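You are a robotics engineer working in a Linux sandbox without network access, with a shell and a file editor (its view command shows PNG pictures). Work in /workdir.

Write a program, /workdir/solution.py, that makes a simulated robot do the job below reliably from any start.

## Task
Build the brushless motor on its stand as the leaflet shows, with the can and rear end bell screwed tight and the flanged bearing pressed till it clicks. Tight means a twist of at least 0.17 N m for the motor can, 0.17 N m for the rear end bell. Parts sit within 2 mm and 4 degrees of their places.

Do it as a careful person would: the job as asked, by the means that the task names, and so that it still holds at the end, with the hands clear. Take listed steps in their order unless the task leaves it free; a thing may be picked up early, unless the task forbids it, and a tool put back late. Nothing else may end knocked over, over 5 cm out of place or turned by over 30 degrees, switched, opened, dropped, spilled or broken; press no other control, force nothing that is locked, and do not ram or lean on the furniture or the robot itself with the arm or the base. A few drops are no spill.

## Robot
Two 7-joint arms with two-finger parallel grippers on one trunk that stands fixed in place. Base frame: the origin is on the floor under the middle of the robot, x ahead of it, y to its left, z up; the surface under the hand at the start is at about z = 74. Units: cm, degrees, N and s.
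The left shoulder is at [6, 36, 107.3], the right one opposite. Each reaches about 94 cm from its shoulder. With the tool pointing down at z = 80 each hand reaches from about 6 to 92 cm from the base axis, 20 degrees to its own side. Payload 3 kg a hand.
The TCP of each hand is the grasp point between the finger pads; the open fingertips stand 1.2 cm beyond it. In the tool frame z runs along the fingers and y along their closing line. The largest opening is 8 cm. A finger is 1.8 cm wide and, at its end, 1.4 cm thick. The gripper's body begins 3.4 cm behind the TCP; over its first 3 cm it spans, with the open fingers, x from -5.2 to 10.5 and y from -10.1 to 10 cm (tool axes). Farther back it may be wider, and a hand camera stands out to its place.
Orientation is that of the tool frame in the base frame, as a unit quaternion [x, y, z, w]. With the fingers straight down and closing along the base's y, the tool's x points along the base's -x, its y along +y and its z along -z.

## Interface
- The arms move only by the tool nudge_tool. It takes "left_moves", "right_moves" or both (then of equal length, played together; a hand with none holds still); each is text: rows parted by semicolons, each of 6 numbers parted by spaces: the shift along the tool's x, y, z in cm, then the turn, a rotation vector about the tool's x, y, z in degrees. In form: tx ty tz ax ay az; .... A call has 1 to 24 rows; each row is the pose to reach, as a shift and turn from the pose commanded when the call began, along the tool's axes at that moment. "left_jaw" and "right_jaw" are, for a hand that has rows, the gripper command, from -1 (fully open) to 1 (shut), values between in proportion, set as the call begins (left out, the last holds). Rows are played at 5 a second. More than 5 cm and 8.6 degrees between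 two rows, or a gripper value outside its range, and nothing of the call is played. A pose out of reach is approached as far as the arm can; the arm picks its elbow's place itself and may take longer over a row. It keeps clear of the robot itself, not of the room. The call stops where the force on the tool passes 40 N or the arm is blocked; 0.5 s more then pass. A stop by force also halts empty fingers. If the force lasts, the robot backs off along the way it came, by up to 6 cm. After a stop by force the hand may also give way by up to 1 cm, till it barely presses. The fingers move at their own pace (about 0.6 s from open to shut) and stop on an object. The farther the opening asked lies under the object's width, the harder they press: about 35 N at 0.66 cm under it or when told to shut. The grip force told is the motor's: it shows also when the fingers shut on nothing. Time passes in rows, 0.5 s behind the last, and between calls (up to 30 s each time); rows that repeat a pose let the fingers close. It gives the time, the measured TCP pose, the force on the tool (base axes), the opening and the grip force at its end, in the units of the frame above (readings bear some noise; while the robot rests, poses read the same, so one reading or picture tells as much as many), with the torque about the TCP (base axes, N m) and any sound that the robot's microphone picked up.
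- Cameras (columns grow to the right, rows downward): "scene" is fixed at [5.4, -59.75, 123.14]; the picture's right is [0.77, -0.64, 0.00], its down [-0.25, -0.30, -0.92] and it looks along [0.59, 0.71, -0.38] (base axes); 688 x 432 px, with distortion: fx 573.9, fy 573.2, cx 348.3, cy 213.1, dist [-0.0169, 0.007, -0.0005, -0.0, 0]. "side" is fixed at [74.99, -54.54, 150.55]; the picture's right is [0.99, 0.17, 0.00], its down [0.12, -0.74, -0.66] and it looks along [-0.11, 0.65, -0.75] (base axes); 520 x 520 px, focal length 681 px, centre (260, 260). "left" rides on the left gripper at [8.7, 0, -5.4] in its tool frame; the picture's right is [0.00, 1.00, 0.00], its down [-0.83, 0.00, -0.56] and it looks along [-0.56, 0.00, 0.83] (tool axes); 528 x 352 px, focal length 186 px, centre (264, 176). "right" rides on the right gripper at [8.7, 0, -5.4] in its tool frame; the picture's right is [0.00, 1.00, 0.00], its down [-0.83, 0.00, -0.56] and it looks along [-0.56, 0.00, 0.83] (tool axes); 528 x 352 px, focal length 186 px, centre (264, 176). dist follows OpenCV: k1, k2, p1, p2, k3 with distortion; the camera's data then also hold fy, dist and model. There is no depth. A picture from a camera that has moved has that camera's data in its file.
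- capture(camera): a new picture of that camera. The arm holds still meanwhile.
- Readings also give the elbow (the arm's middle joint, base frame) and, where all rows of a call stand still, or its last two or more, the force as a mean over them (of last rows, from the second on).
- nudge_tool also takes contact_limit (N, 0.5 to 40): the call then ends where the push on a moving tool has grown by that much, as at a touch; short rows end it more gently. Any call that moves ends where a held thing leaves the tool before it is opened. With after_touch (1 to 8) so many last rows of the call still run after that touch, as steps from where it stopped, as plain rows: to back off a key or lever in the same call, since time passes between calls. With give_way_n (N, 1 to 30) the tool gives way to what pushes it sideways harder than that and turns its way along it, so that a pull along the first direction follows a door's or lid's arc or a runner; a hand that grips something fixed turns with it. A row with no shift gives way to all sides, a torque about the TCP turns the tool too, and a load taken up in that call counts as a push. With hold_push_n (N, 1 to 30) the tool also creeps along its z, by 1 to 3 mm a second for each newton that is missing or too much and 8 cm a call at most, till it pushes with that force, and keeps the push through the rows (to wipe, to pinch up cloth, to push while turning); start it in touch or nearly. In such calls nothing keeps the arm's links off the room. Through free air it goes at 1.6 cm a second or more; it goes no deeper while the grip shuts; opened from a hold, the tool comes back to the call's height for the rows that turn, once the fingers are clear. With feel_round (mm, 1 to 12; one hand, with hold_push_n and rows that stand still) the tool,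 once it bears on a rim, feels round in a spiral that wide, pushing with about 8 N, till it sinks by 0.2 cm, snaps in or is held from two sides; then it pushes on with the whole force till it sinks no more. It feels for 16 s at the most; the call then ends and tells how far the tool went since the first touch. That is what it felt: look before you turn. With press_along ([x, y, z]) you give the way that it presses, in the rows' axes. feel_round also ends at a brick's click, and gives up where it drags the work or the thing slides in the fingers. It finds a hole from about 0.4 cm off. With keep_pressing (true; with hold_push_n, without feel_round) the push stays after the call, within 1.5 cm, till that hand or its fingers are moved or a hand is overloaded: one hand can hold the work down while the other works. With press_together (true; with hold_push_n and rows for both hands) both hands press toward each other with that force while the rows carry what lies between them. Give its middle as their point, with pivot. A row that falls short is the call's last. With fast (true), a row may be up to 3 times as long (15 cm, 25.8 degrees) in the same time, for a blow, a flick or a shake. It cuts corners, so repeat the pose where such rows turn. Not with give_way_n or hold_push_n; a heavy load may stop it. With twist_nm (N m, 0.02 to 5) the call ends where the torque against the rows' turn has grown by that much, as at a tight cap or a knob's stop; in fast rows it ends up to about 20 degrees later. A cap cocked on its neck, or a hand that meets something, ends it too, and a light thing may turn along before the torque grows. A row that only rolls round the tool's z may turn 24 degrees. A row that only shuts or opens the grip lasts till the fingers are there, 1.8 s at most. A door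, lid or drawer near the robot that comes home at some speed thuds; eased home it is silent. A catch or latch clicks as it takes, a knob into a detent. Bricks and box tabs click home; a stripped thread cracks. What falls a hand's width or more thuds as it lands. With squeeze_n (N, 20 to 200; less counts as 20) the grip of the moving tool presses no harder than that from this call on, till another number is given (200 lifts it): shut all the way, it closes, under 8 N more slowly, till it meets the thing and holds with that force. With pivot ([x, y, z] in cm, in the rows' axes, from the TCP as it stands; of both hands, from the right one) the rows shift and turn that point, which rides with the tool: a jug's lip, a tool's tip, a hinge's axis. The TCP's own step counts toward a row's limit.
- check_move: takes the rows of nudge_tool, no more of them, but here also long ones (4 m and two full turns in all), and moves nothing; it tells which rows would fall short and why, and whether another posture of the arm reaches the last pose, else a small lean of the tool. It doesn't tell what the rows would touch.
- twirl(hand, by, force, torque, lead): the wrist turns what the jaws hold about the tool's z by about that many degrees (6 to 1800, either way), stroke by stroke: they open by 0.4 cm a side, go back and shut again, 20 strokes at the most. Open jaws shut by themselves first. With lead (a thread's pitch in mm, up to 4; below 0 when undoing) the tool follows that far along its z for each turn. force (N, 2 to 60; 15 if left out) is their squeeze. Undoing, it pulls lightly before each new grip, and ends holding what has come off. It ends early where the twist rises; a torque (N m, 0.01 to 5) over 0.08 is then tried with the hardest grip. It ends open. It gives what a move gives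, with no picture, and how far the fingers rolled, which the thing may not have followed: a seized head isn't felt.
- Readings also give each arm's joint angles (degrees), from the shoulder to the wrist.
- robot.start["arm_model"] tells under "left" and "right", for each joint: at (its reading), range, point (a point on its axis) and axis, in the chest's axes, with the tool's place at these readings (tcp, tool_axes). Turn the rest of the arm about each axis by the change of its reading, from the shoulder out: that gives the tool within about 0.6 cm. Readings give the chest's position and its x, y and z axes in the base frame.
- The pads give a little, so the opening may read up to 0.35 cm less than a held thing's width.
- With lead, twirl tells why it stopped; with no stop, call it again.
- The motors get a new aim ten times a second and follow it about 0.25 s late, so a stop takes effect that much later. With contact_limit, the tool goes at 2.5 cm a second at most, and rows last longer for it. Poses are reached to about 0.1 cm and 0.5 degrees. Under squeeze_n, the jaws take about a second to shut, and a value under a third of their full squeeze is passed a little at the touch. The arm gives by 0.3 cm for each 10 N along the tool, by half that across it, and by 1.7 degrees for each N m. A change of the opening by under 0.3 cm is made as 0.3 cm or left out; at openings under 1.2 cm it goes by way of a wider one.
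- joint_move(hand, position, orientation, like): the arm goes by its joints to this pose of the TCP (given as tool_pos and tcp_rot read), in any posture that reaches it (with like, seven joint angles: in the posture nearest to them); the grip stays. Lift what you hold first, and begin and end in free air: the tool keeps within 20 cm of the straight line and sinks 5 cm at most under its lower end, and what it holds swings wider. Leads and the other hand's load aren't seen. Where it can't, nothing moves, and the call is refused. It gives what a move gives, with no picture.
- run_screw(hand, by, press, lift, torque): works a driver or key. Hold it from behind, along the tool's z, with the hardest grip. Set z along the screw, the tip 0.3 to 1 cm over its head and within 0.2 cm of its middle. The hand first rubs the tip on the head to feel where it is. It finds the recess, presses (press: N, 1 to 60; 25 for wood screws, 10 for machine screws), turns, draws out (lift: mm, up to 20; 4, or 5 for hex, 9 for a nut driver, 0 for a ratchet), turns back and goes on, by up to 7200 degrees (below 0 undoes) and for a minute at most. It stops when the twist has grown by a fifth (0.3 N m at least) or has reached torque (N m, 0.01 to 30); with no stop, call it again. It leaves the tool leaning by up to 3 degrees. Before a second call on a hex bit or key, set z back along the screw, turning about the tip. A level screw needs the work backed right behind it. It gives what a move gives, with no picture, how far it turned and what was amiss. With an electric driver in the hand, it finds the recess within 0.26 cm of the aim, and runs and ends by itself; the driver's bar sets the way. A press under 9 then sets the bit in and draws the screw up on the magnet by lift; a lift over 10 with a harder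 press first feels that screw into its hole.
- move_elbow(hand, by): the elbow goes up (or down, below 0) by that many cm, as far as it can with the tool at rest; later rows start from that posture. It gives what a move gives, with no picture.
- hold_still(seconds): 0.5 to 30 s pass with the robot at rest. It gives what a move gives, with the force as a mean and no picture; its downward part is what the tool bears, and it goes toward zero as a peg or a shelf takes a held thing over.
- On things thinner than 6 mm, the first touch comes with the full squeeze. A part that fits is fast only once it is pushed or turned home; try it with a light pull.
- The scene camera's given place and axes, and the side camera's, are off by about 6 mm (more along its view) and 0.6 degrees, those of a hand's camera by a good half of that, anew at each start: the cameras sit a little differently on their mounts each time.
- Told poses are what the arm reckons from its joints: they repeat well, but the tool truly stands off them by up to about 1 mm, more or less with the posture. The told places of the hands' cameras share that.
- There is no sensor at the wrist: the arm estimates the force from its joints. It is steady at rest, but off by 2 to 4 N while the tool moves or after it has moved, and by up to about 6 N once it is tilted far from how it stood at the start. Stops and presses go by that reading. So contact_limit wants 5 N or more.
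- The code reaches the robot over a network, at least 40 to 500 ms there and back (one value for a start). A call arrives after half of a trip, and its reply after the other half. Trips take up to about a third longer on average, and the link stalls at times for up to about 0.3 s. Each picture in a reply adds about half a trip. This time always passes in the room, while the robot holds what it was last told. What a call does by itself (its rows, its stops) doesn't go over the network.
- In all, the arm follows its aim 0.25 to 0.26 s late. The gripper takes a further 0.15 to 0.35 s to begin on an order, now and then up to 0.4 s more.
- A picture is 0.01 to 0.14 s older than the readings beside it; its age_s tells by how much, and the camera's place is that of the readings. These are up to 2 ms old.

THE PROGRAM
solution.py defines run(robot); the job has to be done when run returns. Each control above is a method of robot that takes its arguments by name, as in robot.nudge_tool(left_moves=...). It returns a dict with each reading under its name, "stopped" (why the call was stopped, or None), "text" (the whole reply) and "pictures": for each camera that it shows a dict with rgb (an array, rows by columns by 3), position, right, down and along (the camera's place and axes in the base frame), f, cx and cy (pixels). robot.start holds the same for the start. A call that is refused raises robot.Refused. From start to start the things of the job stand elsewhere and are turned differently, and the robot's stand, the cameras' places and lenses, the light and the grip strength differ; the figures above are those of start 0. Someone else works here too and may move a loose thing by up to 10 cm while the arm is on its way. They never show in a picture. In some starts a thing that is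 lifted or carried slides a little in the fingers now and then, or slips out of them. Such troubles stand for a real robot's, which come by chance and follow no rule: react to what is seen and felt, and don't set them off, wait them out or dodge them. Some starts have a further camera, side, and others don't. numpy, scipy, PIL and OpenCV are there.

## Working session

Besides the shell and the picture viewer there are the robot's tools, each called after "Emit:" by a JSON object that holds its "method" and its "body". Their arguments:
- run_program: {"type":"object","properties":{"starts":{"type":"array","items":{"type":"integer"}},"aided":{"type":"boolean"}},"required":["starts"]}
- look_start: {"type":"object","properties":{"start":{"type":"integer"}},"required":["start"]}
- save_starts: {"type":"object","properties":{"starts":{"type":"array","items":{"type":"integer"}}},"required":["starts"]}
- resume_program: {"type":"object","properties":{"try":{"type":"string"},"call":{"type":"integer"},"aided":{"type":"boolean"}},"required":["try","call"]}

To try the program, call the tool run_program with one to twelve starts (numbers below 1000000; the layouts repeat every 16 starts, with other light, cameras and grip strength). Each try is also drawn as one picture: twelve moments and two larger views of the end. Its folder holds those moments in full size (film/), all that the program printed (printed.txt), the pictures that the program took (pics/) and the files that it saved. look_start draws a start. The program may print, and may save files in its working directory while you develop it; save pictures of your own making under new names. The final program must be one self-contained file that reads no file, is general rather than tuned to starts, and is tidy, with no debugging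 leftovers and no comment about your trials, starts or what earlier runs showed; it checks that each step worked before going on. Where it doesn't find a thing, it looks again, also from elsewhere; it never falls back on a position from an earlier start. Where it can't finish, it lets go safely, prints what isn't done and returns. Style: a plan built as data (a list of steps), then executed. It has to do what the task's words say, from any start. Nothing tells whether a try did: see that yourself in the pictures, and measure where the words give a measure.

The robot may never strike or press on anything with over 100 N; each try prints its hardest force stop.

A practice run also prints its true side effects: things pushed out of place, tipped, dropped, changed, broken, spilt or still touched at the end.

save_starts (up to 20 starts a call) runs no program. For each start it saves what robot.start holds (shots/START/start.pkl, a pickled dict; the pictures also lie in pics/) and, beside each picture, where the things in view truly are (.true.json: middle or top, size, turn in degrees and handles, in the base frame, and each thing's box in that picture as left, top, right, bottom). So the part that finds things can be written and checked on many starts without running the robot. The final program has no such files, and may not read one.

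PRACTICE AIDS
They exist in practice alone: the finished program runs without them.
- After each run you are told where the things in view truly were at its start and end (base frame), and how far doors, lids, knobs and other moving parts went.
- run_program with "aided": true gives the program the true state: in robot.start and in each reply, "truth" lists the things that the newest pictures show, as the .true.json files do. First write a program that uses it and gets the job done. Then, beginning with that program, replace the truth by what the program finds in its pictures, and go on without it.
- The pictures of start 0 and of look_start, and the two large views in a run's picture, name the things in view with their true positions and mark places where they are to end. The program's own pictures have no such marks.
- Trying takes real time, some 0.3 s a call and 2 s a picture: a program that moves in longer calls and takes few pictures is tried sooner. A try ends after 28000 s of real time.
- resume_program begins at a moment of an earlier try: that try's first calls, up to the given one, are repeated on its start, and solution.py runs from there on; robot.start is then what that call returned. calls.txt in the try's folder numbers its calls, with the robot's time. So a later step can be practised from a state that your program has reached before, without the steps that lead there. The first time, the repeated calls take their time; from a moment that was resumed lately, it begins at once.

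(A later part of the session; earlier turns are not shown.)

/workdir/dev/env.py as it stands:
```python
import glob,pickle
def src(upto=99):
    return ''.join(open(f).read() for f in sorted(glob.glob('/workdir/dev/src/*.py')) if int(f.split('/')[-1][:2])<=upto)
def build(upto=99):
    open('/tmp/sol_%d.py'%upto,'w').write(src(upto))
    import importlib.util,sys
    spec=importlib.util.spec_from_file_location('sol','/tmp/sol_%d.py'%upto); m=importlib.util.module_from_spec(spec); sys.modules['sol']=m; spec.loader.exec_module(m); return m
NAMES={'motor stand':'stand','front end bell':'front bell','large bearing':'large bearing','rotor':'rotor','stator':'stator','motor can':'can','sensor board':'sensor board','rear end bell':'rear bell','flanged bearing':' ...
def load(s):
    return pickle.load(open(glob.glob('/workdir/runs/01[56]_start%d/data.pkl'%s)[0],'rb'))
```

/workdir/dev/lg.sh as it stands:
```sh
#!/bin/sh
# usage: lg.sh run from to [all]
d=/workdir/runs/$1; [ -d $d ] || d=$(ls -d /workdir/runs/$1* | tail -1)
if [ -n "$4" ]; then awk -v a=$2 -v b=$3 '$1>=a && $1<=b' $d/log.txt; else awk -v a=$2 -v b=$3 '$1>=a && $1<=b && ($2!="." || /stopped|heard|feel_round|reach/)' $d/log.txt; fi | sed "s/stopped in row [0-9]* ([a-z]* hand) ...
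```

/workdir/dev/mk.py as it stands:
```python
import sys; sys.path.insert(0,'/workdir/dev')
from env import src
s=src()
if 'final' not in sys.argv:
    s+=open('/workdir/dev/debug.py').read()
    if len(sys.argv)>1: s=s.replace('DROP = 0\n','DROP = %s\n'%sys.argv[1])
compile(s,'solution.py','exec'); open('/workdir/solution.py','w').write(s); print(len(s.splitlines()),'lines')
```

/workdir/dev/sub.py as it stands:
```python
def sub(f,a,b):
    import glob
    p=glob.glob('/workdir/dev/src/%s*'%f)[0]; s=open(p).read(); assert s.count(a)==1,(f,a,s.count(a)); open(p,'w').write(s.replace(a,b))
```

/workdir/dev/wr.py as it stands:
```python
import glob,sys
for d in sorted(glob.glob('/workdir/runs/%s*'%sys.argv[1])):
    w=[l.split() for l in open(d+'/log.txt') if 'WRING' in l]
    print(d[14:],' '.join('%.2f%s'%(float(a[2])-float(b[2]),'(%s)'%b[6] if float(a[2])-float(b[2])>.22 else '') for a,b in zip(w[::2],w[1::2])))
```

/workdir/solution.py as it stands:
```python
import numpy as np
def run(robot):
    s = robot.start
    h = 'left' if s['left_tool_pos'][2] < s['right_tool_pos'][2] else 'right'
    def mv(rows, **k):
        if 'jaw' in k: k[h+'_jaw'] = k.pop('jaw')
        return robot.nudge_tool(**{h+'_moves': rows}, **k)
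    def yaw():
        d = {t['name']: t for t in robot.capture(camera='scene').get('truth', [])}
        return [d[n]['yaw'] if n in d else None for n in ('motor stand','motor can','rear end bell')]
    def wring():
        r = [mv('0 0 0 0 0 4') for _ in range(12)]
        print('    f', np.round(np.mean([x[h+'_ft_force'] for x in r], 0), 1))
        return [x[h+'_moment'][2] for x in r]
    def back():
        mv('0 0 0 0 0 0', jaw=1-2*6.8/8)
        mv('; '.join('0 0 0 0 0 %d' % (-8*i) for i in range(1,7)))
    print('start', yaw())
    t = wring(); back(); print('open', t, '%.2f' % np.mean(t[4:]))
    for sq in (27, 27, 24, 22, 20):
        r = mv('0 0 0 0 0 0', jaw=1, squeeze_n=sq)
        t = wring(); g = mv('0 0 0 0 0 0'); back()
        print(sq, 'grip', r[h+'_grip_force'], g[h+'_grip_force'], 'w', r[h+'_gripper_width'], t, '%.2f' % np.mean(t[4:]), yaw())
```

View /workdir/runs/050_start60/film.png

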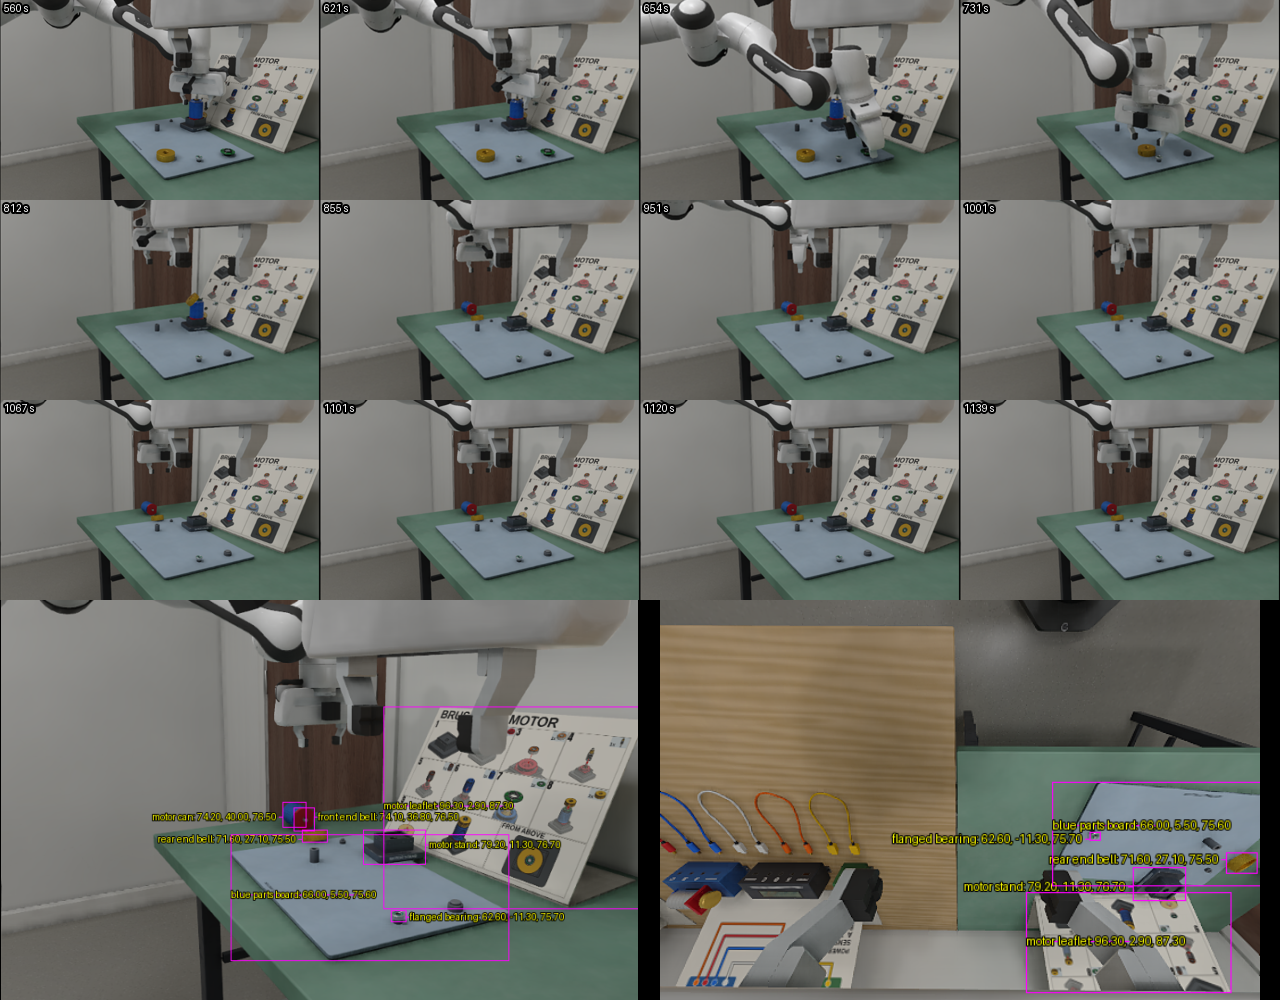

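```bash
cd /workdir/runs && ls 050_start60 050_start60/film; paste <(awk '{print $1,$2,$4}' 048_start60/calls.txt) <(awk '{print $2,$4}' 050_start60/calls.txt) | awk 'NR%25==0 || (NR>395 && NR<425)'
```

```text
050_start60:
calls.txt
film
film.png
pics
printed.txt
solution.py

050_start60/film:
00_560s.png
01_621s.png
02_654s.png
03_731s.png
04_812s.png
05_855s.png
06_951s.png
07_1001s.png
08_1067s.png
09_1101s.png
10_1120s.png
11_1139s.png
25 84.4 capture	84.4 capture
50 139.3 nudge_tool	139.3 nudge_tool
75 194.5 nudge_tool	194.5 nudge_tool
100 231.5 capture	231.5 capture
125 275.9 nudge_tool	275.9 nudge_tool
150 331.1 nudge_tool	331.1 nudge_tool
175 388.4 nudge_tool	388.4 nudge_tool
200 433.0 capture	433.0 capture
225 492.0 nudge_tool	492.0 nudge_tool
250 553.8 nudge_tool	553.8 nudge_tool
275 583.1 nudge_tool	583.1 nudge_tool
300 609.1 nudge_tool	609.1 nudge_tool
325 645.8 capture	645.8 capture
350 692.7 capture	692.7 capture
375 751.6 nudge_tool	753.7 nudge_tool
396 813.0 capture	815.2 capture
397 815.3 nudge_tool	816.8 nudge_tool
398 815.5 capture	817.0 capture
399 818.2 nudge_tool	819.0 nudge_tool
400 818.4 capture	819.2 capture
401 820.5 nudge_tool	821.3 nudge_tool
402 822.3 nudge_tool	827.0 nudge_tool
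403 823.8 nudge_tool	828.6 nudge_tool
404 827.6 nudge_tool	832.4 nudge_tool
405 827.9 capture	832.6 capture
406 830.4 nudge_tool	835.1 nudge_tool
407 830.6 capture	835.4 capture
408 834.9 nudge_tool	839.7 nudge_tool
409 837.0 nudge_tool	841.8 nudge_tool
410 838.1 nudge_tool	843.0 nudge_tool
411 839.9 nudge_tool	844.7 nudge_tool
412 840.1 capture	844.9 capture
413 844.5 nudge_tool	849.3 nudge_tool
414 844.7 capture	849.5 capture
415 847.2 nudge_tool	852.0 nudge_tool
416 847.4 capture	852.2 capture
417 850.5 nudge_tool	855.3 nudge_tool
418 850.8 capture	855.6 capture
419 853.2 nudge_tool	858.1 nudge_tool
420 855.1 nudge_tool	859.8 nudge_tool
421 860.6 nudge_tool	866.1 nudge_tool
422 861.9 nudge_tool	867.6 nudge_tool
423 865.2 nudge_tool	870.9 nudge_tool
424 865.5 capture	871.1 capture
425 867.2 nudge_tool	872.9 nudge_tool
450 893.2 nudge_tool	899.0 nudge_tool
475 953.3 nudge_tool	956.2 nudge_tool
500 995.0 nudge_tool	997.7 nudge_tool
525 1028.7 nudge_tool	1034.1 nudge_tool
550 1055.3 nudge_tool	1058.2 nudge_tool
575 1082.7 nudge_tool	1084.0 capture
600 1114.4 nudge_tool	1110.6 nudge_tool
625 1153.5 nudge_tool	1138.2 nudge_tool
```

```bash
cd /workdir/dev && python - <<'EOF'
from sub import sub
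sub('60', 'SCREWING_GRIP, TIGHT, HARDEST_PRESS = 27, 0.22, 34', 'SCREWING_GRIP, TIGHT, HARDEST_PRESS = 23, 0.2, 34')
EOF
python mk.py
```

```text
2123 lines
```

Emit:
{"method": "run_program", "body": {"starts": [60,67,57,48,49,54,45,69,70,71,72,73]}}

```text
start 60: the program ran to its end; ended at 884 s after 507 calls; force stops 0; side effects: none; picture: runs/051_start60/film.png
truly, at the start (base frame, cm): motor stand middle [78.9, 11.6, 76.7], turned 4.0 degrees; front end bell middle [57.6, 10.4, 75.6], turned -142.0 degrees; large bearing middle [74.9, 21.9, 75.7], turned -95.0 degrees; rotor middle [64.8, 15.2, 79.8], turned -95.0 degrees; stator middle [58.6, 22.0, 77.2], turned -121.0 degrees; sensor board middle [72.1, -12.0, 75.9], turned -95.0 degrees; motor can middle [61.3, 2.6, 77.3], turned 71.0 degrees; rear end bell middle [55.9, -5.4, 75.7], turned -78.0 degrees; flanged bearing middle [62.6, -11.2, 75.7], turned -95.0 degrees; blue parts board middle [66.0, 5.6, 75.6], turned -95.0 degrees; motor leaflet middle [96.3, 2.9, 87.3], turned -87.0 degrees
truly, at the end (base frame, cm): motor stand middle [79.3, 11.4, 76.7], turned -16.0 degrees; front end bell middle [79.3, 11.4, 78.8], turned 162.0 degrees; large bearing middle [79.3, 11.4, 79.5], turned -113.0 degrees; rotor middle [79.3, 11.4, 81.6], turned -116.0 degrees; stator middle [79.3, 11.4, 82.0], turned -143.0 degrees; sensor board middle [79.3, 11.4, 85.5], turned -103.0 degrees; motor can middle [79.3, 11.4, 82.1], turned 128.0 degrees; rear end bell middle [79.3, 11.4, 85.5], turned -90.0 degrees; flanged bearing middle [79.3, 11.4, 86.5], turned -93.0 degrees
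[507] The motor is built.

start 67: the program ran to its end; ended at 1052 s after 617 calls; force stops 0; side effects: none; picture: runs/051_start67/film.png
truly, at the start (base frame, cm): motor stand middle [59.5, -8.0, 76.7], turned 56.0 degrees; front end bell middle [59.0, 2.5, 75.6], turned 9.0 degrees; large bearing middle [77.6, 27.1, 75.7], turned -89.0 degrees; rotor middle [68.2, 19.5, 79.8], turned -89.0 degrees; stator middle [65.8, 30.4, 77.2], turned 140.0 degrees; sensor board middle [78.0, -6.9, 75.9], turned -89.0 degrees; motor can middle [60.8, 13.5, 77.3], turned 135.0 degrees; rear end bell middle [85.2, -9.2, 75.4], turned 0.0 degrees; flanged bearing middle [68.5, -7.0, 75.7], turned -89.0 degrees; blue parts board middle [70.3, 10.0, 75.6], turned -89.0 degrees
truly, at the end (base frame, cm): motor stand middle [59.5, -7.9, 76.7], turned 49.0 degrees; front end bell middle [59.6, -7.9, 78.8], turned 46.0 degrees; large bearing middle [59.6, -7.9, 79.5], turned -96.0 degrees; rotor middle [59.6, -7.9, 81.6], turned -98.0 degrees; stator middle [59.6, -7.9, 82.0], turned 134.0 degrees; sensor board middle [59.6, -7.9, 85.5], turned -91.0 degrees; motor can middle [59.6, -7.9, 82.1], turned 81.0 degrees; rear end bell middle [59.6, -7.9, 85.5], turned -47.0 degrees; flanged bearing middle [59.6, -7.9, 86.5], turned -93.0 degrees
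[617] The motor is built.

start 57: the program ran to its end; ended at 898 s after 579 calls; force stops 0; side effects: none; picture: runs/051_start57/film.png
truly, at the start (base frame, cm): motor stand middle [46.7, -5.8, 76.7], turned 72.0 degrees; front end bell middle [74.2, 11.8, 75.6], turned -27.0 degrees; large bearing middle [69.0, 20.5, 75.7], turned -98.0 degrees; rotor middle [58.5, 14.4, 79.8], turned -98.0 degrees; stator middle [65.9, 12.6, 77.2], turned 78.0 degrees; sensor board middle [64.1, -13.2, 75.9], turned -98.0 degrees; motor can middle [73.7, 1.2, 77.1], turned -30.0 degrees; rear end bell middle [51.9, 9.3, 75.7], turned -4.0 degrees; flanged bearing middle [54.7, -11.8, 75.7], turned -98.0 degrees; blue parts board middle [59.1, 4.7, 75.6], turned -98.0 degrees
truly, at the end (base frame, cm): motor stand middle [46.7, -5.8, 76.7], turned 69.0 degrees; front end bell middle [46.7, -5.8, 78.8], turned -114.0 degrees; large bearing middle [46.7, -5.8, 79.5], turned -100.0 degrees; rotor middle [46.7, -5.9, 81.6], turned -105.0 degrees; stator middle [46.8, -5.8, 82.0], turned 72.0 degrees; sensor board middle [46.7, -5.9, 85.5], turned -110.0 degrees; motor can middle [46.7, -5.8, 82.1], turned -71.0 degrees; rear end bell middle [46.7, -5.8, 85.5], turned -10.0 degrees; flanged bearing middle [46.7, -5.8, 86.5], turned -89.0 degrees
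[270] Trouble: the sensor board slipped out of the fingers
[579] The motor is built.

start 48: the program ran to its end; ended at 1231 s after 502 calls; force stops 0; side effects: none; picture: runs/051_start48/film.png
truly, at the start (base frame, cm): motor stand middle [48.2, -5.6, 76.7], turned 50.0 degrees; front end bell middle [60.2, 5.3, 75.6], turned 7.0 degrees; large bearing middle [66.7, 21.6, 75.7], turned -88.0 degrees; rotor middle [57.5, 13.8, 79.8], turned -88.0 degrees; stator middle [67.4, 3.9, 77.2], turned -51.0 degrees; sensor board middle [67.7, -12.4, 75.9], turned -88.0 degrees; motor can middle [78.6, -16.0, 76.5], turned 14.0 degrees; rear end bell middle [74.8, 16.0, 75.4], turned 122.0 degrees; flanged bearing middle [58.2, -12.6, 75.7], turned -88.0 degrees; blue parts board middle [59.7, 4.4, 75.6], turned -88.0 degrees; motor leaflet middle [91.6, -6.0, 87.3], turned -94.0 degrees
truly, at the end (base frame, cm): motor stand middle [48.2, -5.6, 76.7], turned 50.0 degrees; front end bell middle [48.3, -5.7, 78.8], turned 50.0 degrees; large bearing middle [48.2, -5.7, 79.5], turned -86.0 degrees; rotor middle [48.3, -5.7, 81.6], turned -85.0 degrees; stator middle [48.3, -5.7, 82.0], turned -44.0 degrees; sensor board middle [67.7, -12.4, 75.9], turned -88.0 degrees; motor can middle [48.3, -5.7, 82.4], turned 154.0 degrees; rear end bell middle [74.8, 16.0, 75.4], turned 122.0 degrees; flanged bearing middle [58.2, -12.6, 75.7], turned -88.0 degrees
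[28] Trouble: the fingers met something on the way to the front bell
[209] Trouble: the stand is nowhere in sight
[249] Trouble: the stand is nowhere in sight
[299] Trouble: the stand is nowhere in sight
[335] Trouble: the stand is nowhere in sight
[376] Trouble: the stand is nowhere in sight
[416] Trouble: the stand is nowhere in sight
[466] Trouble: the stand is nowhere in sight
[501] Trouble: the stand is nowhere in sight
[502] Not done: screw the motor can tight; lay the sensor board on; put on the rear end bell; screw the rear end bell tight; put in the flanged bearing; press the flanged bearing till it clicks; take the hands away

start 49: the program ran to its end; ended at 1230 s after 803 calls; force stops 0; side effects: none; picture: runs/051_start49/film.png
truly, at the start (base frame, cm): motor stand middle [58.1, 0.6, 76.7], turned 95.0 degrees; front end bell middle [48.9, 14.2, 75.6], turned 177.0 degrees; large bearing middle [54.9, 10.7, 75.7], turned -89.0 degrees; rotor middle [45.5, 3.1, 79.8], turned -89.0 degrees; stator middle [39.0, -12.7, 77.2], turned 52.0 degrees; sensor board middle [55.5, -23.3, 75.9], turned -89.0 degrees; motor can middle [60.3, -15.4, 77.3], turned -1.0 degrees; rear end bell middle [38.7, -21.3, 75.7], turned -127.0 degrees; flanged bearing middle [46.0, -23.4, 75.7], turned -89.0 degrees; blue parts board middle [47.7, -6.4, 75.6], turned -89.0 degrees; motor leaflet middle [79.5, -11.4, 87.3], turned -91.0 degrees
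truly, at the end (base frame, cm): motor stand middle [58.0, 0.5, 76.7], turned 93.0 degrees; front end bell middle [58.0, 0.5, 78.8], turned -90.0 degrees; large bearing middle [58.0, 0.5, 79.5], turned -63.0 degrees; rotor middle [58.0, 0.5, 81.6], turned -86.0 degrees; stator middle [58.0, 0.4, 82.0], turned 33.0 degrees; sensor board middle [58.0, 0.5, 85.5], turned -94.0 degrees; motor can middle [58.0, 0.5, 82.1], turned 102.0 degrees; rear end bell middle [58.0, 0.5, 85.5], turned -131.0 degrees; flanged bearing middle [58.0, 0.5, 86.5], turned -104.0 degrees
[35] Trouble: the front bell slipped out of the fingers
[74] Trouble: the front bell slipped out of the fingers
[155] Trouble: the stator slipped out of the fingers
[803] The motor is built.

start 54: the program ran to its end; ended at 1309 s after 741 calls; force stops 0; side effects: none; picture: runs/051_start54/film.png
truly, at the start (base frame, cm): motor stand middle [66.6, -1.3, 76.7], turned 11.0 degrees; front end bell middle [57.0, -7.4, 75.6], turned -176.0 degrees; large bearing middle [74.0, 14.8, 75.7], turned -90.0 degrees; rotor middle [64.4, 7.4, 79.8], turned -90.0 degrees; stator middle [82.7, -7.8, 76.0], turned 89.0 degrees; sensor board middle [73.7, -19.2, 75.9], turned -90.0 degrees; motor can middle [56.8, 4.9, 77.3], turned -83.0 degrees; rear end bell middle [60.7, 15.7, 75.7], turned -35.0 degrees; flanged bearing middle [64.2, -19.1, 75.7], turned -90.0 degrees; blue parts board middle [66.3, -2.1, 75.6], turned -90.0 degrees
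truly, at the end (base frame, cm): motor stand middle [66.6, -1.2, 76.7], turned 8.0 degrees; front end bell middle [66.7, -1.2, 78.8], turned -174.0 degrees; large bearing middle [66.7, -1.2, 79.5], turned -95.0 degrees; rotor middle [66.7, -1.2, 81.6], turned -102.0 degrees; stator middle [66.7, -1.1, 82.0], turned 37.0 degrees; sensor board middle [66.7, -1.1, 85.5], turned -91.0 degrees; motor can middle [66.7, -1.2, 82.1], turned 157.0 degrees; rear end bell middle [66.7, -1.2, 85.5], turned -40.0 degrees; flanged bearing middle [66.7, -1.2, 86.5], turned -87.0 degrees
[164] Trouble: the can slipped out of the fingers
[741] The motor is built.

start 45: the program ran to its end; ended at 937 s after 579 calls; force stops 0; side effects: none; picture: runs/051_start45/film.png
truly, at the start (base frame, cm): motor stand middle [58.3, 31.4, 76.7], turned -139.0 degrees; front end bell middle [54.1, 18.0, 75.6], turned -61.0 degrees; large bearing middle [70.0, 32.7, 75.7], turned -80.0 degrees; rotor middle [62.0, 23.6, 79.8], turned -80.0 degrees; stator middle [72.4, 25.0, 77.2], turned -11.0 degrees; sensor board middle [76.1, -0.8, 75.9], turned -80.0 degrees; motor can middle [80.6, 10.2, 77.3], turned 60.0 degrees; rear end bell middle [58.3, 1.9, 75.7], turned 97.0 degrees; flanged bearing middle [66.7, -2.5, 75.7], turned -80.0 degrees; blue parts board middle [65.7, 14.6, 75.6], turned -80.0 degrees
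truly, at the end (base frame, cm): motor stand middle [58.2, 31.2, 76.7], turned -145.0 degrees; front end bell middle [58.1, 31.2, 78.8], turned -147.0 degrees; large bearing middle [58.2, 31.2, 79.5], turned -88.0 degrees; rotor middle [58.2, 31.2, 81.6], turned -81.0 degrees; stator middle [58.1, 31.2, 82.0], turned -19.0 degrees; sensor board middle [58.1, 31.2, 85.5], turned -100.0 degrees; motor can middle [58.1, 31.2, 82.1], turned -127.0 degrees; rear end bell middle [58.1, 31.2, 85.5], turned 97.0 degrees; flanged bearing middle [58.1, 31.2, 86.5], turned -79.0 degrees
[579] The motor is built.

start 69: the program ran to its end; ended at 1006 s after 580 calls; force stops 0; side effects: none; picture: runs/051_start69/film.png
truly, at the start (base frame, cm): motor stand middle [75.7, 7.5, 76.7], turned -89.0 degrees; front end bell middle [64.7, 9.5, 75.6], turned 168.0 degrees; large bearing middle [77.8, 24.5, 75.7], turned -89.0 degrees; rotor middle [68.5, 16.8, 79.8], turned -89.0 degrees; stator middle [59.9, 24.1, 77.2], turned 82.0 degrees; sensor board middle [78.6, -9.5, 75.9], turned -89.0 degrees; motor can middle [89.3, 24.3, 76.5], turned 24.0 degrees; rear end bell middle [61.4, -4.1, 75.7], turned 18.0 degrees; flanged bearing middle [69.1, -9.7, 75.7], turned -89.0 degrees; blue parts board middle [70.7, 7.3, 75.6], turned -89.0 degrees
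truly, at the end (base frame, cm): motor stand middle [75.7, 7.3, 76.7], turned -91.0 degrees; front end bell middle [75.7, 7.3, 78.8], turned 86.0 degrees; large bearing middle [75.7, 7.3, 79.5], turned -93.0 degrees; rotor middle [75.7, 7.3, 81.6], turned -91.0 degrees; stator middle [75.7, 7.2, 82.0], turned 75.0 degrees; sensor board middle [75.7, 7.3, 85.5], turned -89.0 degrees; motor can middle [75.7, 7.3, 82.1], turned -57.0 degrees; rear end bell middle [75.7, 7.3, 85.5], turned 18.0 degrees; flanged bearing middle [75.7, 7.3, 86.5], turned -87.0 degrees
[91] Trouble: the stator is not where it was
[122] Trouble: the stator slipped out of the fingers
[580] The motor is built.

start 70: the program ran to its end; ended at 876 s after 507 calls; force stops 0; side effects: none; picture: runs/051_start70/film.png
truly, at the start (base frame, cm): motor stand middle [66.6, -1.3, 76.7], turned 11.0 degrees; front end bell middle [57.0, -7.5, 75.6], turned -176.0 degrees; large bearing middle [74.0, 14.8, 75.7], turned -90.0 degrees; rotor middle [64.4, 7.4, 79.8], turned -90.0 degrees; stator middle [82.7, -7.8, 76.0], turned 89.0 degrees; sensor board middle [73.7, -19.2, 75.9], turned -90.0 degrees; motor can middle [56.8, 4.9, 77.3], turned -83.0 degrees; rear end bell middle [60.7, 15.7, 75.7], turned -35.0 degrees; flanged bearing middle [64.2, -19.1, 75.7], turned -90.0 degrees; blue parts board middle [66.3, -2.1, 75.6], turned -90.0 degrees
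truly, at the end (base frame, cm): motor stand middle [66.7, -1.3, 76.7], turned 9.0 degrees; front end bell middle [66.6, -1.3, 78.8], turned -173.0 degrees; large bearing middle [66.7, -1.3, 79.5], turned -88.0 degrees; rotor middle [66.7, -1.3, 81.6], turned -93.0 degrees; stator middle [66.7, -1.3, 82.0], turned 36.0 degrees; sensor board middle [66.7, -1.3, 85.5], turned -93.0 degrees; motor can middle [66.6, -1.3, 82.1], turned -96.0 degrees; rear end bell middle [66.6, -1.3, 85.5], turned -27.0 degrees; flanged bearing middle [66.6, -1.3, 86.5], turned -93.0 degrees
[316] Trouble: the rear bell is not where it was
[507] The motor is built.

start 71: the program ran to its end; ended at 811 s after 511 calls; force stops 0; side effects: none; picture: runs/051_start71/film.png
truly, at the start (base frame, cm): motor stand middle [80.2, -6.2, 76.7], turned -140.0 degrees; front end bell middle [60.6, -3.7, 75.6], turned 180.0 degrees; large bearing middle [76.2, 15.2, 75.7], turned -90.0 degrees; rotor middle [66.7, 7.7, 79.8], turned -90.0 degrees; stator middle [84.1, 14.8, 76.9], turned 100.0 degrees; sensor board middle [76.2, -18.8, 75.9], turned -90.0 degrees; motor can middle [58.3, 6.9, 77.3], turned -16.0 degrees; rear end bell middle [67.6, -2.3, 75.7], turned 174.0 degrees; flanged bearing middle [66.7, -18.8, 75.7], turned -90.0 degrees; blue parts board middle [68.7, -1.8, 75.6], turned -90.0 degrees
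truly, at the end (base frame, cm): motor stand middle [76.5, -8.5, 76.7], turned -142.0 degrees; front end bell middle [76.5, -8.5, 78.8], turned -145.0 degrees; large bearing middle [76.5, -8.5, 79.5], turned -65.0 degrees; rotor middle [76.4, -8.5, 81.6], turned -94.0 degrees; stator middle [76.5, -8.5, 82.0], turned 103.0 degrees; sensor board middle [76.5, -8.5, 85.5], turned -93.0 degrees; motor can middle [76.5, -8.5, 82.1], turned -176.0 degrees; rear end bell middle [76.5, -8.5, 85.5], turned 174.0 degrees; flanged bearing middle [76.5, -8.5, 86.5], turned -89.0 degrees
[511] The motor is built.

start 72: the program ran to its end; ended at 1490 s after 738 calls; force stops 0; side effects: none; picture: runs/051_start72/film.png
truly, at the start (base frame, cm): motor stand middle [55.4, -4.1, 76.7], turned 45.0 degrees; front end bell middle [80.6, 8.1, 75.3], turned -154.0 degrees; large bearing middle [71.4, 16.2, 75.7], turned -80.0 degrees; rotor middle [63.3, 7.2, 79.8], turned -80.0 degrees; stator middle [57.9, 15.7, 77.2], turned -107.0 degrees; sensor board middle [77.2, -17.3, 75.9], turned -80.0 degrees; motor can middle [70.7, 4.8, 77.3], turned 142.0 degrees; rear end bell middle [57.0, -15.1, 75.7], turned -66.0 degrees; flanged bearing middle [67.8, -18.9, 75.7], turned -80.0 degrees; blue parts board middle [66.9, -1.8, 75.6], turned -80.0 degrees
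truly, at the end (base frame, cm): motor stand middle [55.6, -4.2, 76.7], turned 41.0 degrees; front end bell middle [55.6, -4.1, 78.8], turned -141.0 degrees; large bearing middle [55.6, -4.1, 79.5], turned -24.0 degrees; rotor middle [55.6, -4.1, 81.6], turned -101.0 degrees; stator middle [55.6, -4.1, 82.0], turned -113.0 degrees; sensor board middle [55.7, -4.1, 85.5], turned -80.0 degrees; motor can middle [55.6, -4.1, 82.1], turned 146.0 degrees; rear end bell middle [55.6, -4.1, 85.5], turned -65.0 degrees; flanged bearing middle [55.6, -4.1, 86.5], turned -79.0 degrees
[60] Trouble: the large bearing slipped out of the fingers
[118] Trouble: the large bearing does not go in
[162] Trouble: the large bearing does not go in
[203] Trouble: the large bearing does not sit right
[230] Trouble: the rotor slipped out of the fingers
[295] Trouble: the can slipped out of the fingers
[738] The motor is built.

start 73: the program ran to its end; ended at 850 s after 530 calls; force stops 0; side effects: none; picture: runs/051_start73/film.png
truly, at the start (base frame, cm): motor stand middle [46.7, -5.8, 76.7], turned 72.0 degrees; front end bell middle [74.2, 11.8, 75.6], turned -27.0 degrees; large bearing middle [69.0, 20.5, 75.7], turned -98.0 degrees; rotor middle [58.5, 14.4, 79.8], turned -98.0 degrees; stator middle [65.9, 12.6, 77.2], turned 78.0 degrees; sensor board middle [64.1, -13.2, 75.9], turned -98.0 degrees; motor can middle [73.7, 1.2, 77.1], turned -30.0 degrees; rear end bell middle [51.9, 9.3, 75.7], turned -4.0 degrees; flanged bearing middle [54.7, -11.8, 75.7], turned -98.0 degrees; blue parts board middle [59.1, 4.7, 75.6], turned -98.0 degrees; motor leaflet middle [89.5, 2.5, 87.3], turned -89.0 degrees
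truly, at the end (base frame, cm): motor stand middle [46.8, -5.7, 76.7], turned 70.0 degrees; front end bell middle [46.8, -5.7, 78.8], turned -112.0 degrees; large bearing middle [46.8, -5.8, 79.5], turned -102.0 degrees; rotor middle [46.8, -5.8, 81.6], turned -100.0 degrees; stator middle [46.8, -5.8, 82.0], turned 75.0 degrees; sensor board middle [46.8, -5.8, 85.5], turned -95.0 degrees; motor can middle [46.8, -5.7, 82.1], turned 112.0 degrees; rear end bell middle [46.8, -5.7, 85.5], turned -6.0 degrees; flanged bearing middle [46.8, -5.7, 86.5], turned -100.0 degrees
[498] Trouble: the flanged bearing does not sit right
[530] The motor is built.
```

```bash
cd /workdir/dev && python wr.py 051; W=210 sh lg.sh 051_start48 150 215 all | tail -90
```

```text
051_start45 0.03 -0.08 0.37(0.00) 0.36(0.00) -0.16 -0.07 0.30(0.00) 0.40(0.00)
051_start48 
051_start49 -0.03 0.08 -0.08 0.04 -0.05 0.35(0.00) 0.39(0.00) 0.08 0.04 0.29(0.00) 0.28(0.00)
051_start54 0.11 0.53(0.00) 0.41(0.00) -0.10 0.05 0.05 0.40(0.00) 0.15 0.37(0.00) 0.31(0.00)
051_start57 0.36(0.00) 0.42(0.00) 0.04 -0.02 0.00 0.39(0.00) 0.39(0.00)
051_start60 0.00 0.35(0.00) 0.40(0.00) 0.50(0.00) 0.32(0.00)
051_start67 -0.05 0.09 0.37(0.00) 0.44(0.00) -0.19 0.02 0.25(0.00) 0.34(0.00)
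051_start69 0.09 0.49(0.00) 0.50(0.00) -0.01 0.41(0.00) 0.33(0.00)
051_start70 0.33(0.00) 0.38(0.00) 0.33(0.00) 0.28(0.00)
051_start71 -0.02 -0.06 0.22 0.25(0.00) 0.29(0.00) 0.30(0.00)
051_start72 0.05 -0.03 0.37(0.00) 0.27(0.00) -0.04 0.36(0.00) 0.27(0.00)
051_start73 -0.01 0.32(0.00) 0.30(0.00) 0.34(0.00) 0.36(0.00)
150 sight True can est [69.46 0.55 77.23] tilt 90.5 [0.91/194]
151 . l rows 7 {cl: 8} [68.79, 5.42, 78.94] f [-0.1, 2.0, 1.2] mz -0.03 w 6.83  
152 sight True can est [69.43 0.57 77.25] tilt 90.5 [0.86/174]
153 . l rows 6 {cl: 8} [69.13, 2.88, 77.38] f [-0.1, 2.4, 1.9] mz -0.09 w 6.83  
154 sight True can est [69.43 0.65 77.34] tilt 89.8 [0.73/183]
155 . l rows 2 {} [69.08, 2.87, 77.56] f [0.4, 1.6, 0.1] mz -0.25 w 6.83  
156 . l rows 1 {squeeze_n: 35, left_jaw: 1} [69.09, 2.88, 77.58] f [-0.1, 1.6, -0.3] mz -0.23 w 4.9  
157 . l rows 4 {} [69.07, 2.83, 79.6] f [0.6, 1.3, -1.7] mz -0.31 w 4.9  
158 . l rows 21 {} [59.65, -0.89, 96.1] f [2.4, 1.0, 0.0] mz -0.23 w 4.9  
159 . l rows 20 {} [48.28, -5.47, 95.9] f [2.1, 0.1, 0.0] mz -0.07 w 4.9  
160 motor True stator est [48.05 -5.64 82.01] tilt 0.0 [0.57/68, 0.46/177, 0.00/0, 0.57/78, 0.72/183]
160 load can est [48.09 -5.66 93.59] tilt 0.1 hold [ 0.97 -0.02 2.11] [0.70/169]
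161 . l rows 6 {cl: 6} [48.2, -5.48, 93.06] f [0.9, 0.7, 0.2] mz 0.06 w 4.9  
162 motor True stator est [48.07 -5.63 82.02] tilt 0.0 [0.50/84, 0.61/171, 0.00/0, 0.70/56, 0.64/184]
162 load can est [48.04 -5.65 90.77] tilt 0.2 hold [0.98 0.01 2.08] [0.70/168]
163 . l rows 6 {cl: 6} [48.24, -5.48, 90.14] f [0.3, 1.0, 0.3] mz 0.12 w 4.9  
164 . l rows 24 {cl: 6} [48.31, -5.4, 84.76] f [-1.8, 2.1, 2.2] mz 0.21 w 4.9  TOUCH; 
164 LEFT can 0.10
165 . l rows 1 {left_jaw: -0.7} [48.31, -5.4, 84.76] f [-0.2, 1.5, 2.2] mz 0.15 w 6.8  
166 . l rows 6 {} [49.28, -2.54, 89.96] f [0.4, -1.4, -0.6] mz -0.16 w 6.8  
167 motor False stator est [48.07 -5.63 82.02] tilt 0.0 [0.32/114, 0.53/9, 0.00/0, 0.30/35, 0.00/0]
167 LOST stand
167 SEATED True can est [48.07 -5.63 82.37] tilt 0.0 [0.90/196] None
167 ===== screw can cpu 71
168 . l rows 13 {left_jaw: -1.0} [52.7, 6.75, 91.97] f [-0.2, -2.1, 0.4] mz -0.08 w 7.99  
169 . l rows 13 {left_jaw: -1.0} [55.71, 15.38, 92.01] f [0.5, -3.0, -1.0] mz 0.13 w 7.99  
171 . l rows 15 {left_jaw: -1.0} [62.76, 18.42, 92.04] f [-1.5, -0.7, 1.2] mz 0.06 w 7.99  
173 . l rows 15 {left_jaw: -1.0} [39.97, 39.97, 103.9] f [1.7, -0.9, -0.6] mz 0.09 w 7.99  
174 . r rows 17 {right_jaw: -1.0} [55.53, -6.62, 92.0] f [2.8, -1.9, 0.5] mz 0.02 w 7.99  
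176 . r rows 16 {right_jaw: -1.0} [62.69, -9.62, 92.09] f [-1.6, 0.5, 0.5] mz -0.04 w 7.99  
177 seek: lost {stator, large bearing, stand, rotor, front bell}
178 . r rows 10 {right_jaw: -1.0} [64.58, -3.6, 92.0] f [-0.4, -1.1, 1.8] mz 0.07 w 7.99  
180 . r rows 14 {right_jaw: -1.0} [64.13, -12.93, 92.04] f [-0.2, -0.4, 0.3] mz 0.19 w 7.99  
181 . r rows 14 {right_jaw: -1.0} [63.67, -21.66, 92.02] f [-0.6, 0.7, 2.6] mz 0.24 w 7.99  
183 . r rows 14 {right_jaw: -1.0} [49.61, -15.58, 91.98] f [0.5, -1.2, 1.2] mz -0.09 w 7.99  
185 . r rows 14 {right_jaw: -1.0} [40.0, -40.1, 103.89] f [1.0, -0.3, -0.2] mz 0.03 w 7.99  
186 . l rows 20 {left_jaw: -1.0} [64.66, 12.37, 91.83] f [0.2, -1.0, 1.1] mz 0.24 w 7.99  
188 . l rows 14 {left_jaw: -1.0} [64.21, 21.78, 92.01] f [0.6, -0.9, 0.1] mz 0.0 w 7.99  
189 . l rows 14 {left_jaw: -1.0} [63.68, 30.39, 92.05] f [1.1, -1.2, -0.6] mz 0.04 w 7.99  
191 . l rows 14 {left_jaw: -1.0} [49.65, 24.4, 92.05] f [2.1, -0.6, -0.7] mz -0.02 w 7.99  
192 seek: lost {stator, large bearing, stand, rotor, front bell}
193 . l rows 15 {left_jaw: -1.0} [67.61, 8.41, 91.92] f [-0.5, -0.3, -1.1] mz 0.06 w 7.99  
195 . l rows 22 {left_jaw: -1.0} [57.19, 9.39, 91.98] f [0.8, -0.8, 0.1] mz -0.01 w 7.99  
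196 . l rows 21 {left_jaw: -1.0} [47.68, 10.35, 92.0] f [2.0, 0.2, 0.0] mz -0.06 w 7.99  
198 . l rows 15 {left_jaw: -1.0} [54.36, 24.9, 91.88] f [0.3, -1.5, 1.9] mz 0.09 w 7.99  
199 . l rows 15 {left_jaw: -1.0} [59.74, 36.38, 92.07] f [-0.1, -2.1, -0.2] mz 0.05 w 7.99  
201 . l rows 12 {left_jaw: -1.0} [40.05, 40.0, 103.95] f [0.8, -1.1, -0.1] mz 0.05 w 7.99  
202 . r rows 21 {right_jaw: -1.0} [67.7, 0.41, 91.95] f [2.0, -0.6, 0.8] mz 0.02 w 7.99  
204 . r rows 22 {right_jaw: -1.0} [57.45, -0.69, 92.04] f [0.7, -2.3, 2.3] mz -0.1 w 7.99  
205 . r rows 22 {right_jaw: -1.0} [47.59, -1.6, 92.0] f [0.6, 1.6, 0.9] mz 0.0 w 7.99  
207 . r rows 15 {right_jaw: -1.0} [53.82, -15.1, 91.96] f [-0.9, -0.2, 2.1] mz 0.14 w 7.99  
208 . r rows 15 {right_jaw: -1.0} [59.62, -27.61, 92.11] f [-0.4, 0.7, 0.9] mz -0.01 w 7.99  
209 seek: lost {stator, large bearing, stand, rotor, front bell}
209 PRINT Trouble: the stand is nowhere in sight
209 ===== recover cpu 76
209 ===== screw can cpu 76
210 . r rows 11 {right_jaw: -1.0} [55.68, -6.6, 91.95] f [1.4, -1.4, 0.1] mz 0.04 w 7.99  
212 . r rows 16 {right_jaw: -1.0} [62.6, -9.64, 92.0] f [-0.1, 0.1, 3.6] mz 0.03 w 7.99  
214 . r rows 13 {right_jaw: -1.0} [62.58, -5.81, 92.06] f [-0.8, -2.0, 1.4] mz 0.05 w 7.99  
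215 . r rows 12 {right_jaw: -1.0} [62.59, -2.63, 92.02] f [2.0, -1.4, 0.9] mz 0.09 w 7.99  
```

```bash
cd /workdir/runs && grep -n "twist_nm\|WRING\|squeeze_n': 23" 051_start60/log.txt | cut -c1-190
```

```text
201:163   . l rows 1 {'squeeze_n': 23, 'left_jaw': 1} [78.83, 11.57, 84.43] f [0.9, 0.3, 1.4] mz 0.0 w 4.95 t 332.3 J [11, 57, 12, 65, -12, 59, 57] 
202:164   . l rows 24 {'twist_nm': 0.25} [78.87, 11.58, 84.39] f [2.8, 1.2, 1.6] mz 0.03 w 4.94 t 338.2 J [-5, 65, 41, 62, -41, 66, -124] 
210:172   . l rows 1 {'squeeze_n': 23, 'left_jaw': 1} [78.79, 11.6, 84.42] f [-0.2, 0.7, 2.3] mz -0.01 w 4.96 t 352.1 J [11, 57, 12, 65, -12, 59, 56] 
211:173   . l rows 24 {'twist_nm': 0.25} [78.76, 11.59, 84.34] f [5.7, 1.5, 2.4] mz 0.06 w 4.96 t 358.9 J [-5, 65, 41, 63, -41, 66, -125] 
219:181   . l rows 1 {'squeeze_n': 23, 'left_jaw': 1} [78.74, 11.55, 84.28] f [0.9, 1.3, -0.3] mz 0.04 w 4.95 t 372.7 J [11, 57, 12, 65, -11, 59, 56] 
220:182   . l rows 24 {'twist_nm': 0.25} [78.83, 11.61, 84.22] f [4.2, 2.4, 2.6] mz 0.12 w 4.95 t 378.6 J [-5, 65, 40, 63, -40, 66, -125] 
225:187   . l rows 1 {'squeeze_n': 23, 'left_jaw': 1} [78.8, 11.59, 84.27] f [0.7, -0.2, 0.5] mz -0.07 w 4.95 t 388.9 J [10, 57, 13, 64, -13, 60, 57] 
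226:188   . l rows 24 {'twist_nm': 0.25} [78.8, 11.58, 84.26] f [0.6, -0.2, 0.0] mz 0.09 w 4.95 t 391.1 J [8, 58, 17, 64, -17, 60, 28] stopped in row 5 (left hand): the torque grew by the am
231:192   . l rows 1 {'squeeze_n': 23, 'left_jaw': 1} [78.79, 11.59, 84.24] f [1.5, 1.2, 0.0] mz 0.05 w 4.96 t 396.8 J [11, 57, 12, 65, -12, 59, 56] 
244:204 WRING 0.04 w 4.96 left 0.13 
260:219 WRING 0.04 w 6.76 left 0.12 
263:222   . l rows 1 {'squeeze_n': 23, 'left_jaw': 1} [78.79, 11.57, 84.24] f [1.7, 1.2, 0.7] mz 0.08 w 4.95 t 427.9 J [12, 57, 11, 65, -11, 59, 56] 
264:223   . l rows 24 {'twist_nm': 0.25} [78.8, 11.55, 84.19] f [4.0, -0.4, 0.2] mz -0.04 w 4.95 t 433.4 J [-5, 65, 40, 63, -40, 65, -125] 
272:231   . l rows 1 {'squeeze_n': 23, 'left_jaw': 1} [78.79, 11.6, 84.25] f [0.8, 1.5, 0.5] mz 0.01 w 4.96 t 447.6 J [12, 57, 11, 65, -11, 59, 56] 
273:232   . l rows 24 {'twist_nm': 0.25} [78.8, 11.58, 84.18] f [1.2, 0.9, 2.1] mz 0.06 w 4.95 t 453.6 J [-5, 64, 40, 63, -40, 65, -125] 
281:240   . l rows 1 {'squeeze_n': 23, 'left_jaw': 1} [78.72, 11.53, 84.21] f [0.7, 0.3, -0.2] mz 0.09 w 4.94 t 467.4 J [12, 57, 11, 65, -11, 59, 56] 
282:241   . l rows 24 {'twist_nm': 0.25} [78.67, 11.57, 84.2] f [0.1, 1.0, -1.6] mz 0.03 w 4.96 t 469.5 J [7, 58, 19, 65, -19, 60, 13] stopped in row 7 (left hand): the torque grew by the am
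288:246   . l rows 1 {'squeeze_n': 23, 'left_jaw': 1} [78.79, 11.53, 84.24] f [1.8, -0.2, -0.3] mz 0.07 w 4.94 t 476.7 J [11, 57, 11, 65, -11, 59, 56] 
301:258 WRING 0.37 w 4.94 left 0.00 
319:275 WRING 0.02 w 6.84 left 0.00 
323:279   . l rows 1 {'squeeze_n': 23, 'left_jaw': 1} [78.84, 11.54, 84.17] f [-0.1, -0.4, -0.1] mz 0.01 w 4.95 t 511.3 J [12, 57, 11, 65, -10, 59, 56] 
336:291 WRING 0.38 w 4.95 left 0.00 
354:308 WRING -0.02 w 6.85 left 0.00 
413:354   . l rows 1 {'squeeze_n': 23, 'left_jaw': 1} [78.94, 11.49, 86.62] f [1.1, 0.1, -0.3] mz 0.07 w 4.96 t 629.4 J [9, 56, 16, 64, -15, 62, 58] 
414:355   . l rows 24 {'twist_nm': 0.25} [79.02, 11.52, 86.57] f [2.9, 0.4, 1.3] mz 0.04 w 4.96 t 634.9 J [-6, 64, 42, 62, -40, 68, -125] 
422:363   . l rows 1 {'squeeze_n': 23, 'left_jaw': 1} [78.87, 11.51, 86.41] f [2.3, -0.1, -0.7] mz -0.08 w 4.9 t 649.3 J [9, 56, 15, 64, -14, 61, 58] 
423:364   . l rows 24 {'twist_nm': 0.25} [78.92, 11.56, 86.37] f [3.6, -1.4, 1.1] mz 0.07 w 4.9 t 656.0 J [-6, 64, 43, 63, -42, 67, -124] 
431:372   . l rows 1 {'squeeze_n': 23, 'left_jaw': 1} [78.94, 11.5, 86.44] f [0.8, 0.8, -0.7] mz -0.14 w 4.96 t 670.0 J [8, 56, 16, 64, -15, 62, 58] 
432:373   . l rows 24 {'twist_nm': 0.25} [78.99, 11.52, 86.38] f [1.9, 1.0, 2.4] mz -0.1 w 4.96 t 678.3 J [-5, 64, 42, 62, -40, 68, -125] 
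438:379   . l rows 1 {'squeeze_n': 23, 'left_jaw': 1} [78.89, 11.49, 86.39] f [2.0, -0.4, -0.2] mz 0.1 w 4.9 t 690.3 J [9, 56, 16, 64, -16, 62, 58] 
439:380   . l rows 24 {'twist_nm': 0.25} [78.93, 11.51, 86.34] f [3.4, -1.0, 1.0] mz 0.06 w 4.9 t 696.0 J [-6, 64, 42, 63, -41, 67, -125] 
447:388   . l rows 1 {'squeeze_n': 23, 'left_jaw': 1} [78.91, 11.51, 86.31] f [1.2, 0.0, 0.0] mz 0.0 w 4.96 t 709.8 J [9, 56, 16, 64, -14, 61, 57] 
448:389   . l rows 24 {'twist_nm': 0.25} [78.94, 11.52, 86.25] f [1.5, 0.3, 2.1] mz -0.03 w 4.96 t 716.5 J [-6, 64, 43, 62, -41, 68, -125] 
453:394   . l rows 1 {'squeeze_n': 23, 'left_jaw': 1} [78.86, 11.46, 86.25] f [2.0, -0.6, 0.0] mz -0.11 w 4.92 t 727.4 J [9, 56, 16, 64, -15, 62, 58] 
454:395   . l rows 24 {'twist_nm': 0.25} [78.89, 11.56, 86.23] f [2.0, 0.7, -0.7] mz -0.04 w 4.92 t 731.9 J [-1, 60, 32, 64, -31, 64, -44] stopped in row 15 (left hand): the torque grew by t
460:400   . l rows 1 {'squeeze_n': 23, 'left_jaw': 1} [78.86, 11.44, 86.19] f [0.1, -0.9, -1.0] mz 0.04 w 4.94 t 740.9 J [9, 56, 16, 64, -15, 61, 58] 
473:412 WRING 0.41 w 4.96 left 0.00 
492:430 WRING -0.09 w 6.75 left 0.00 
498:436   . l rows 1 {'squeeze_n': 23, 'left_jaw': 1} [78.91, 11.47, 86.18] f [1.9, -1.2, 0.1] mz -0.02 w 4.96 t 779.8 J [10, 56, 14, 64, -14, 62, 57] 
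511:448 WRING 0.36 w 4.95 left 0.00 
529:465 WRING 0.04 w 6.84 left 0.00 
```

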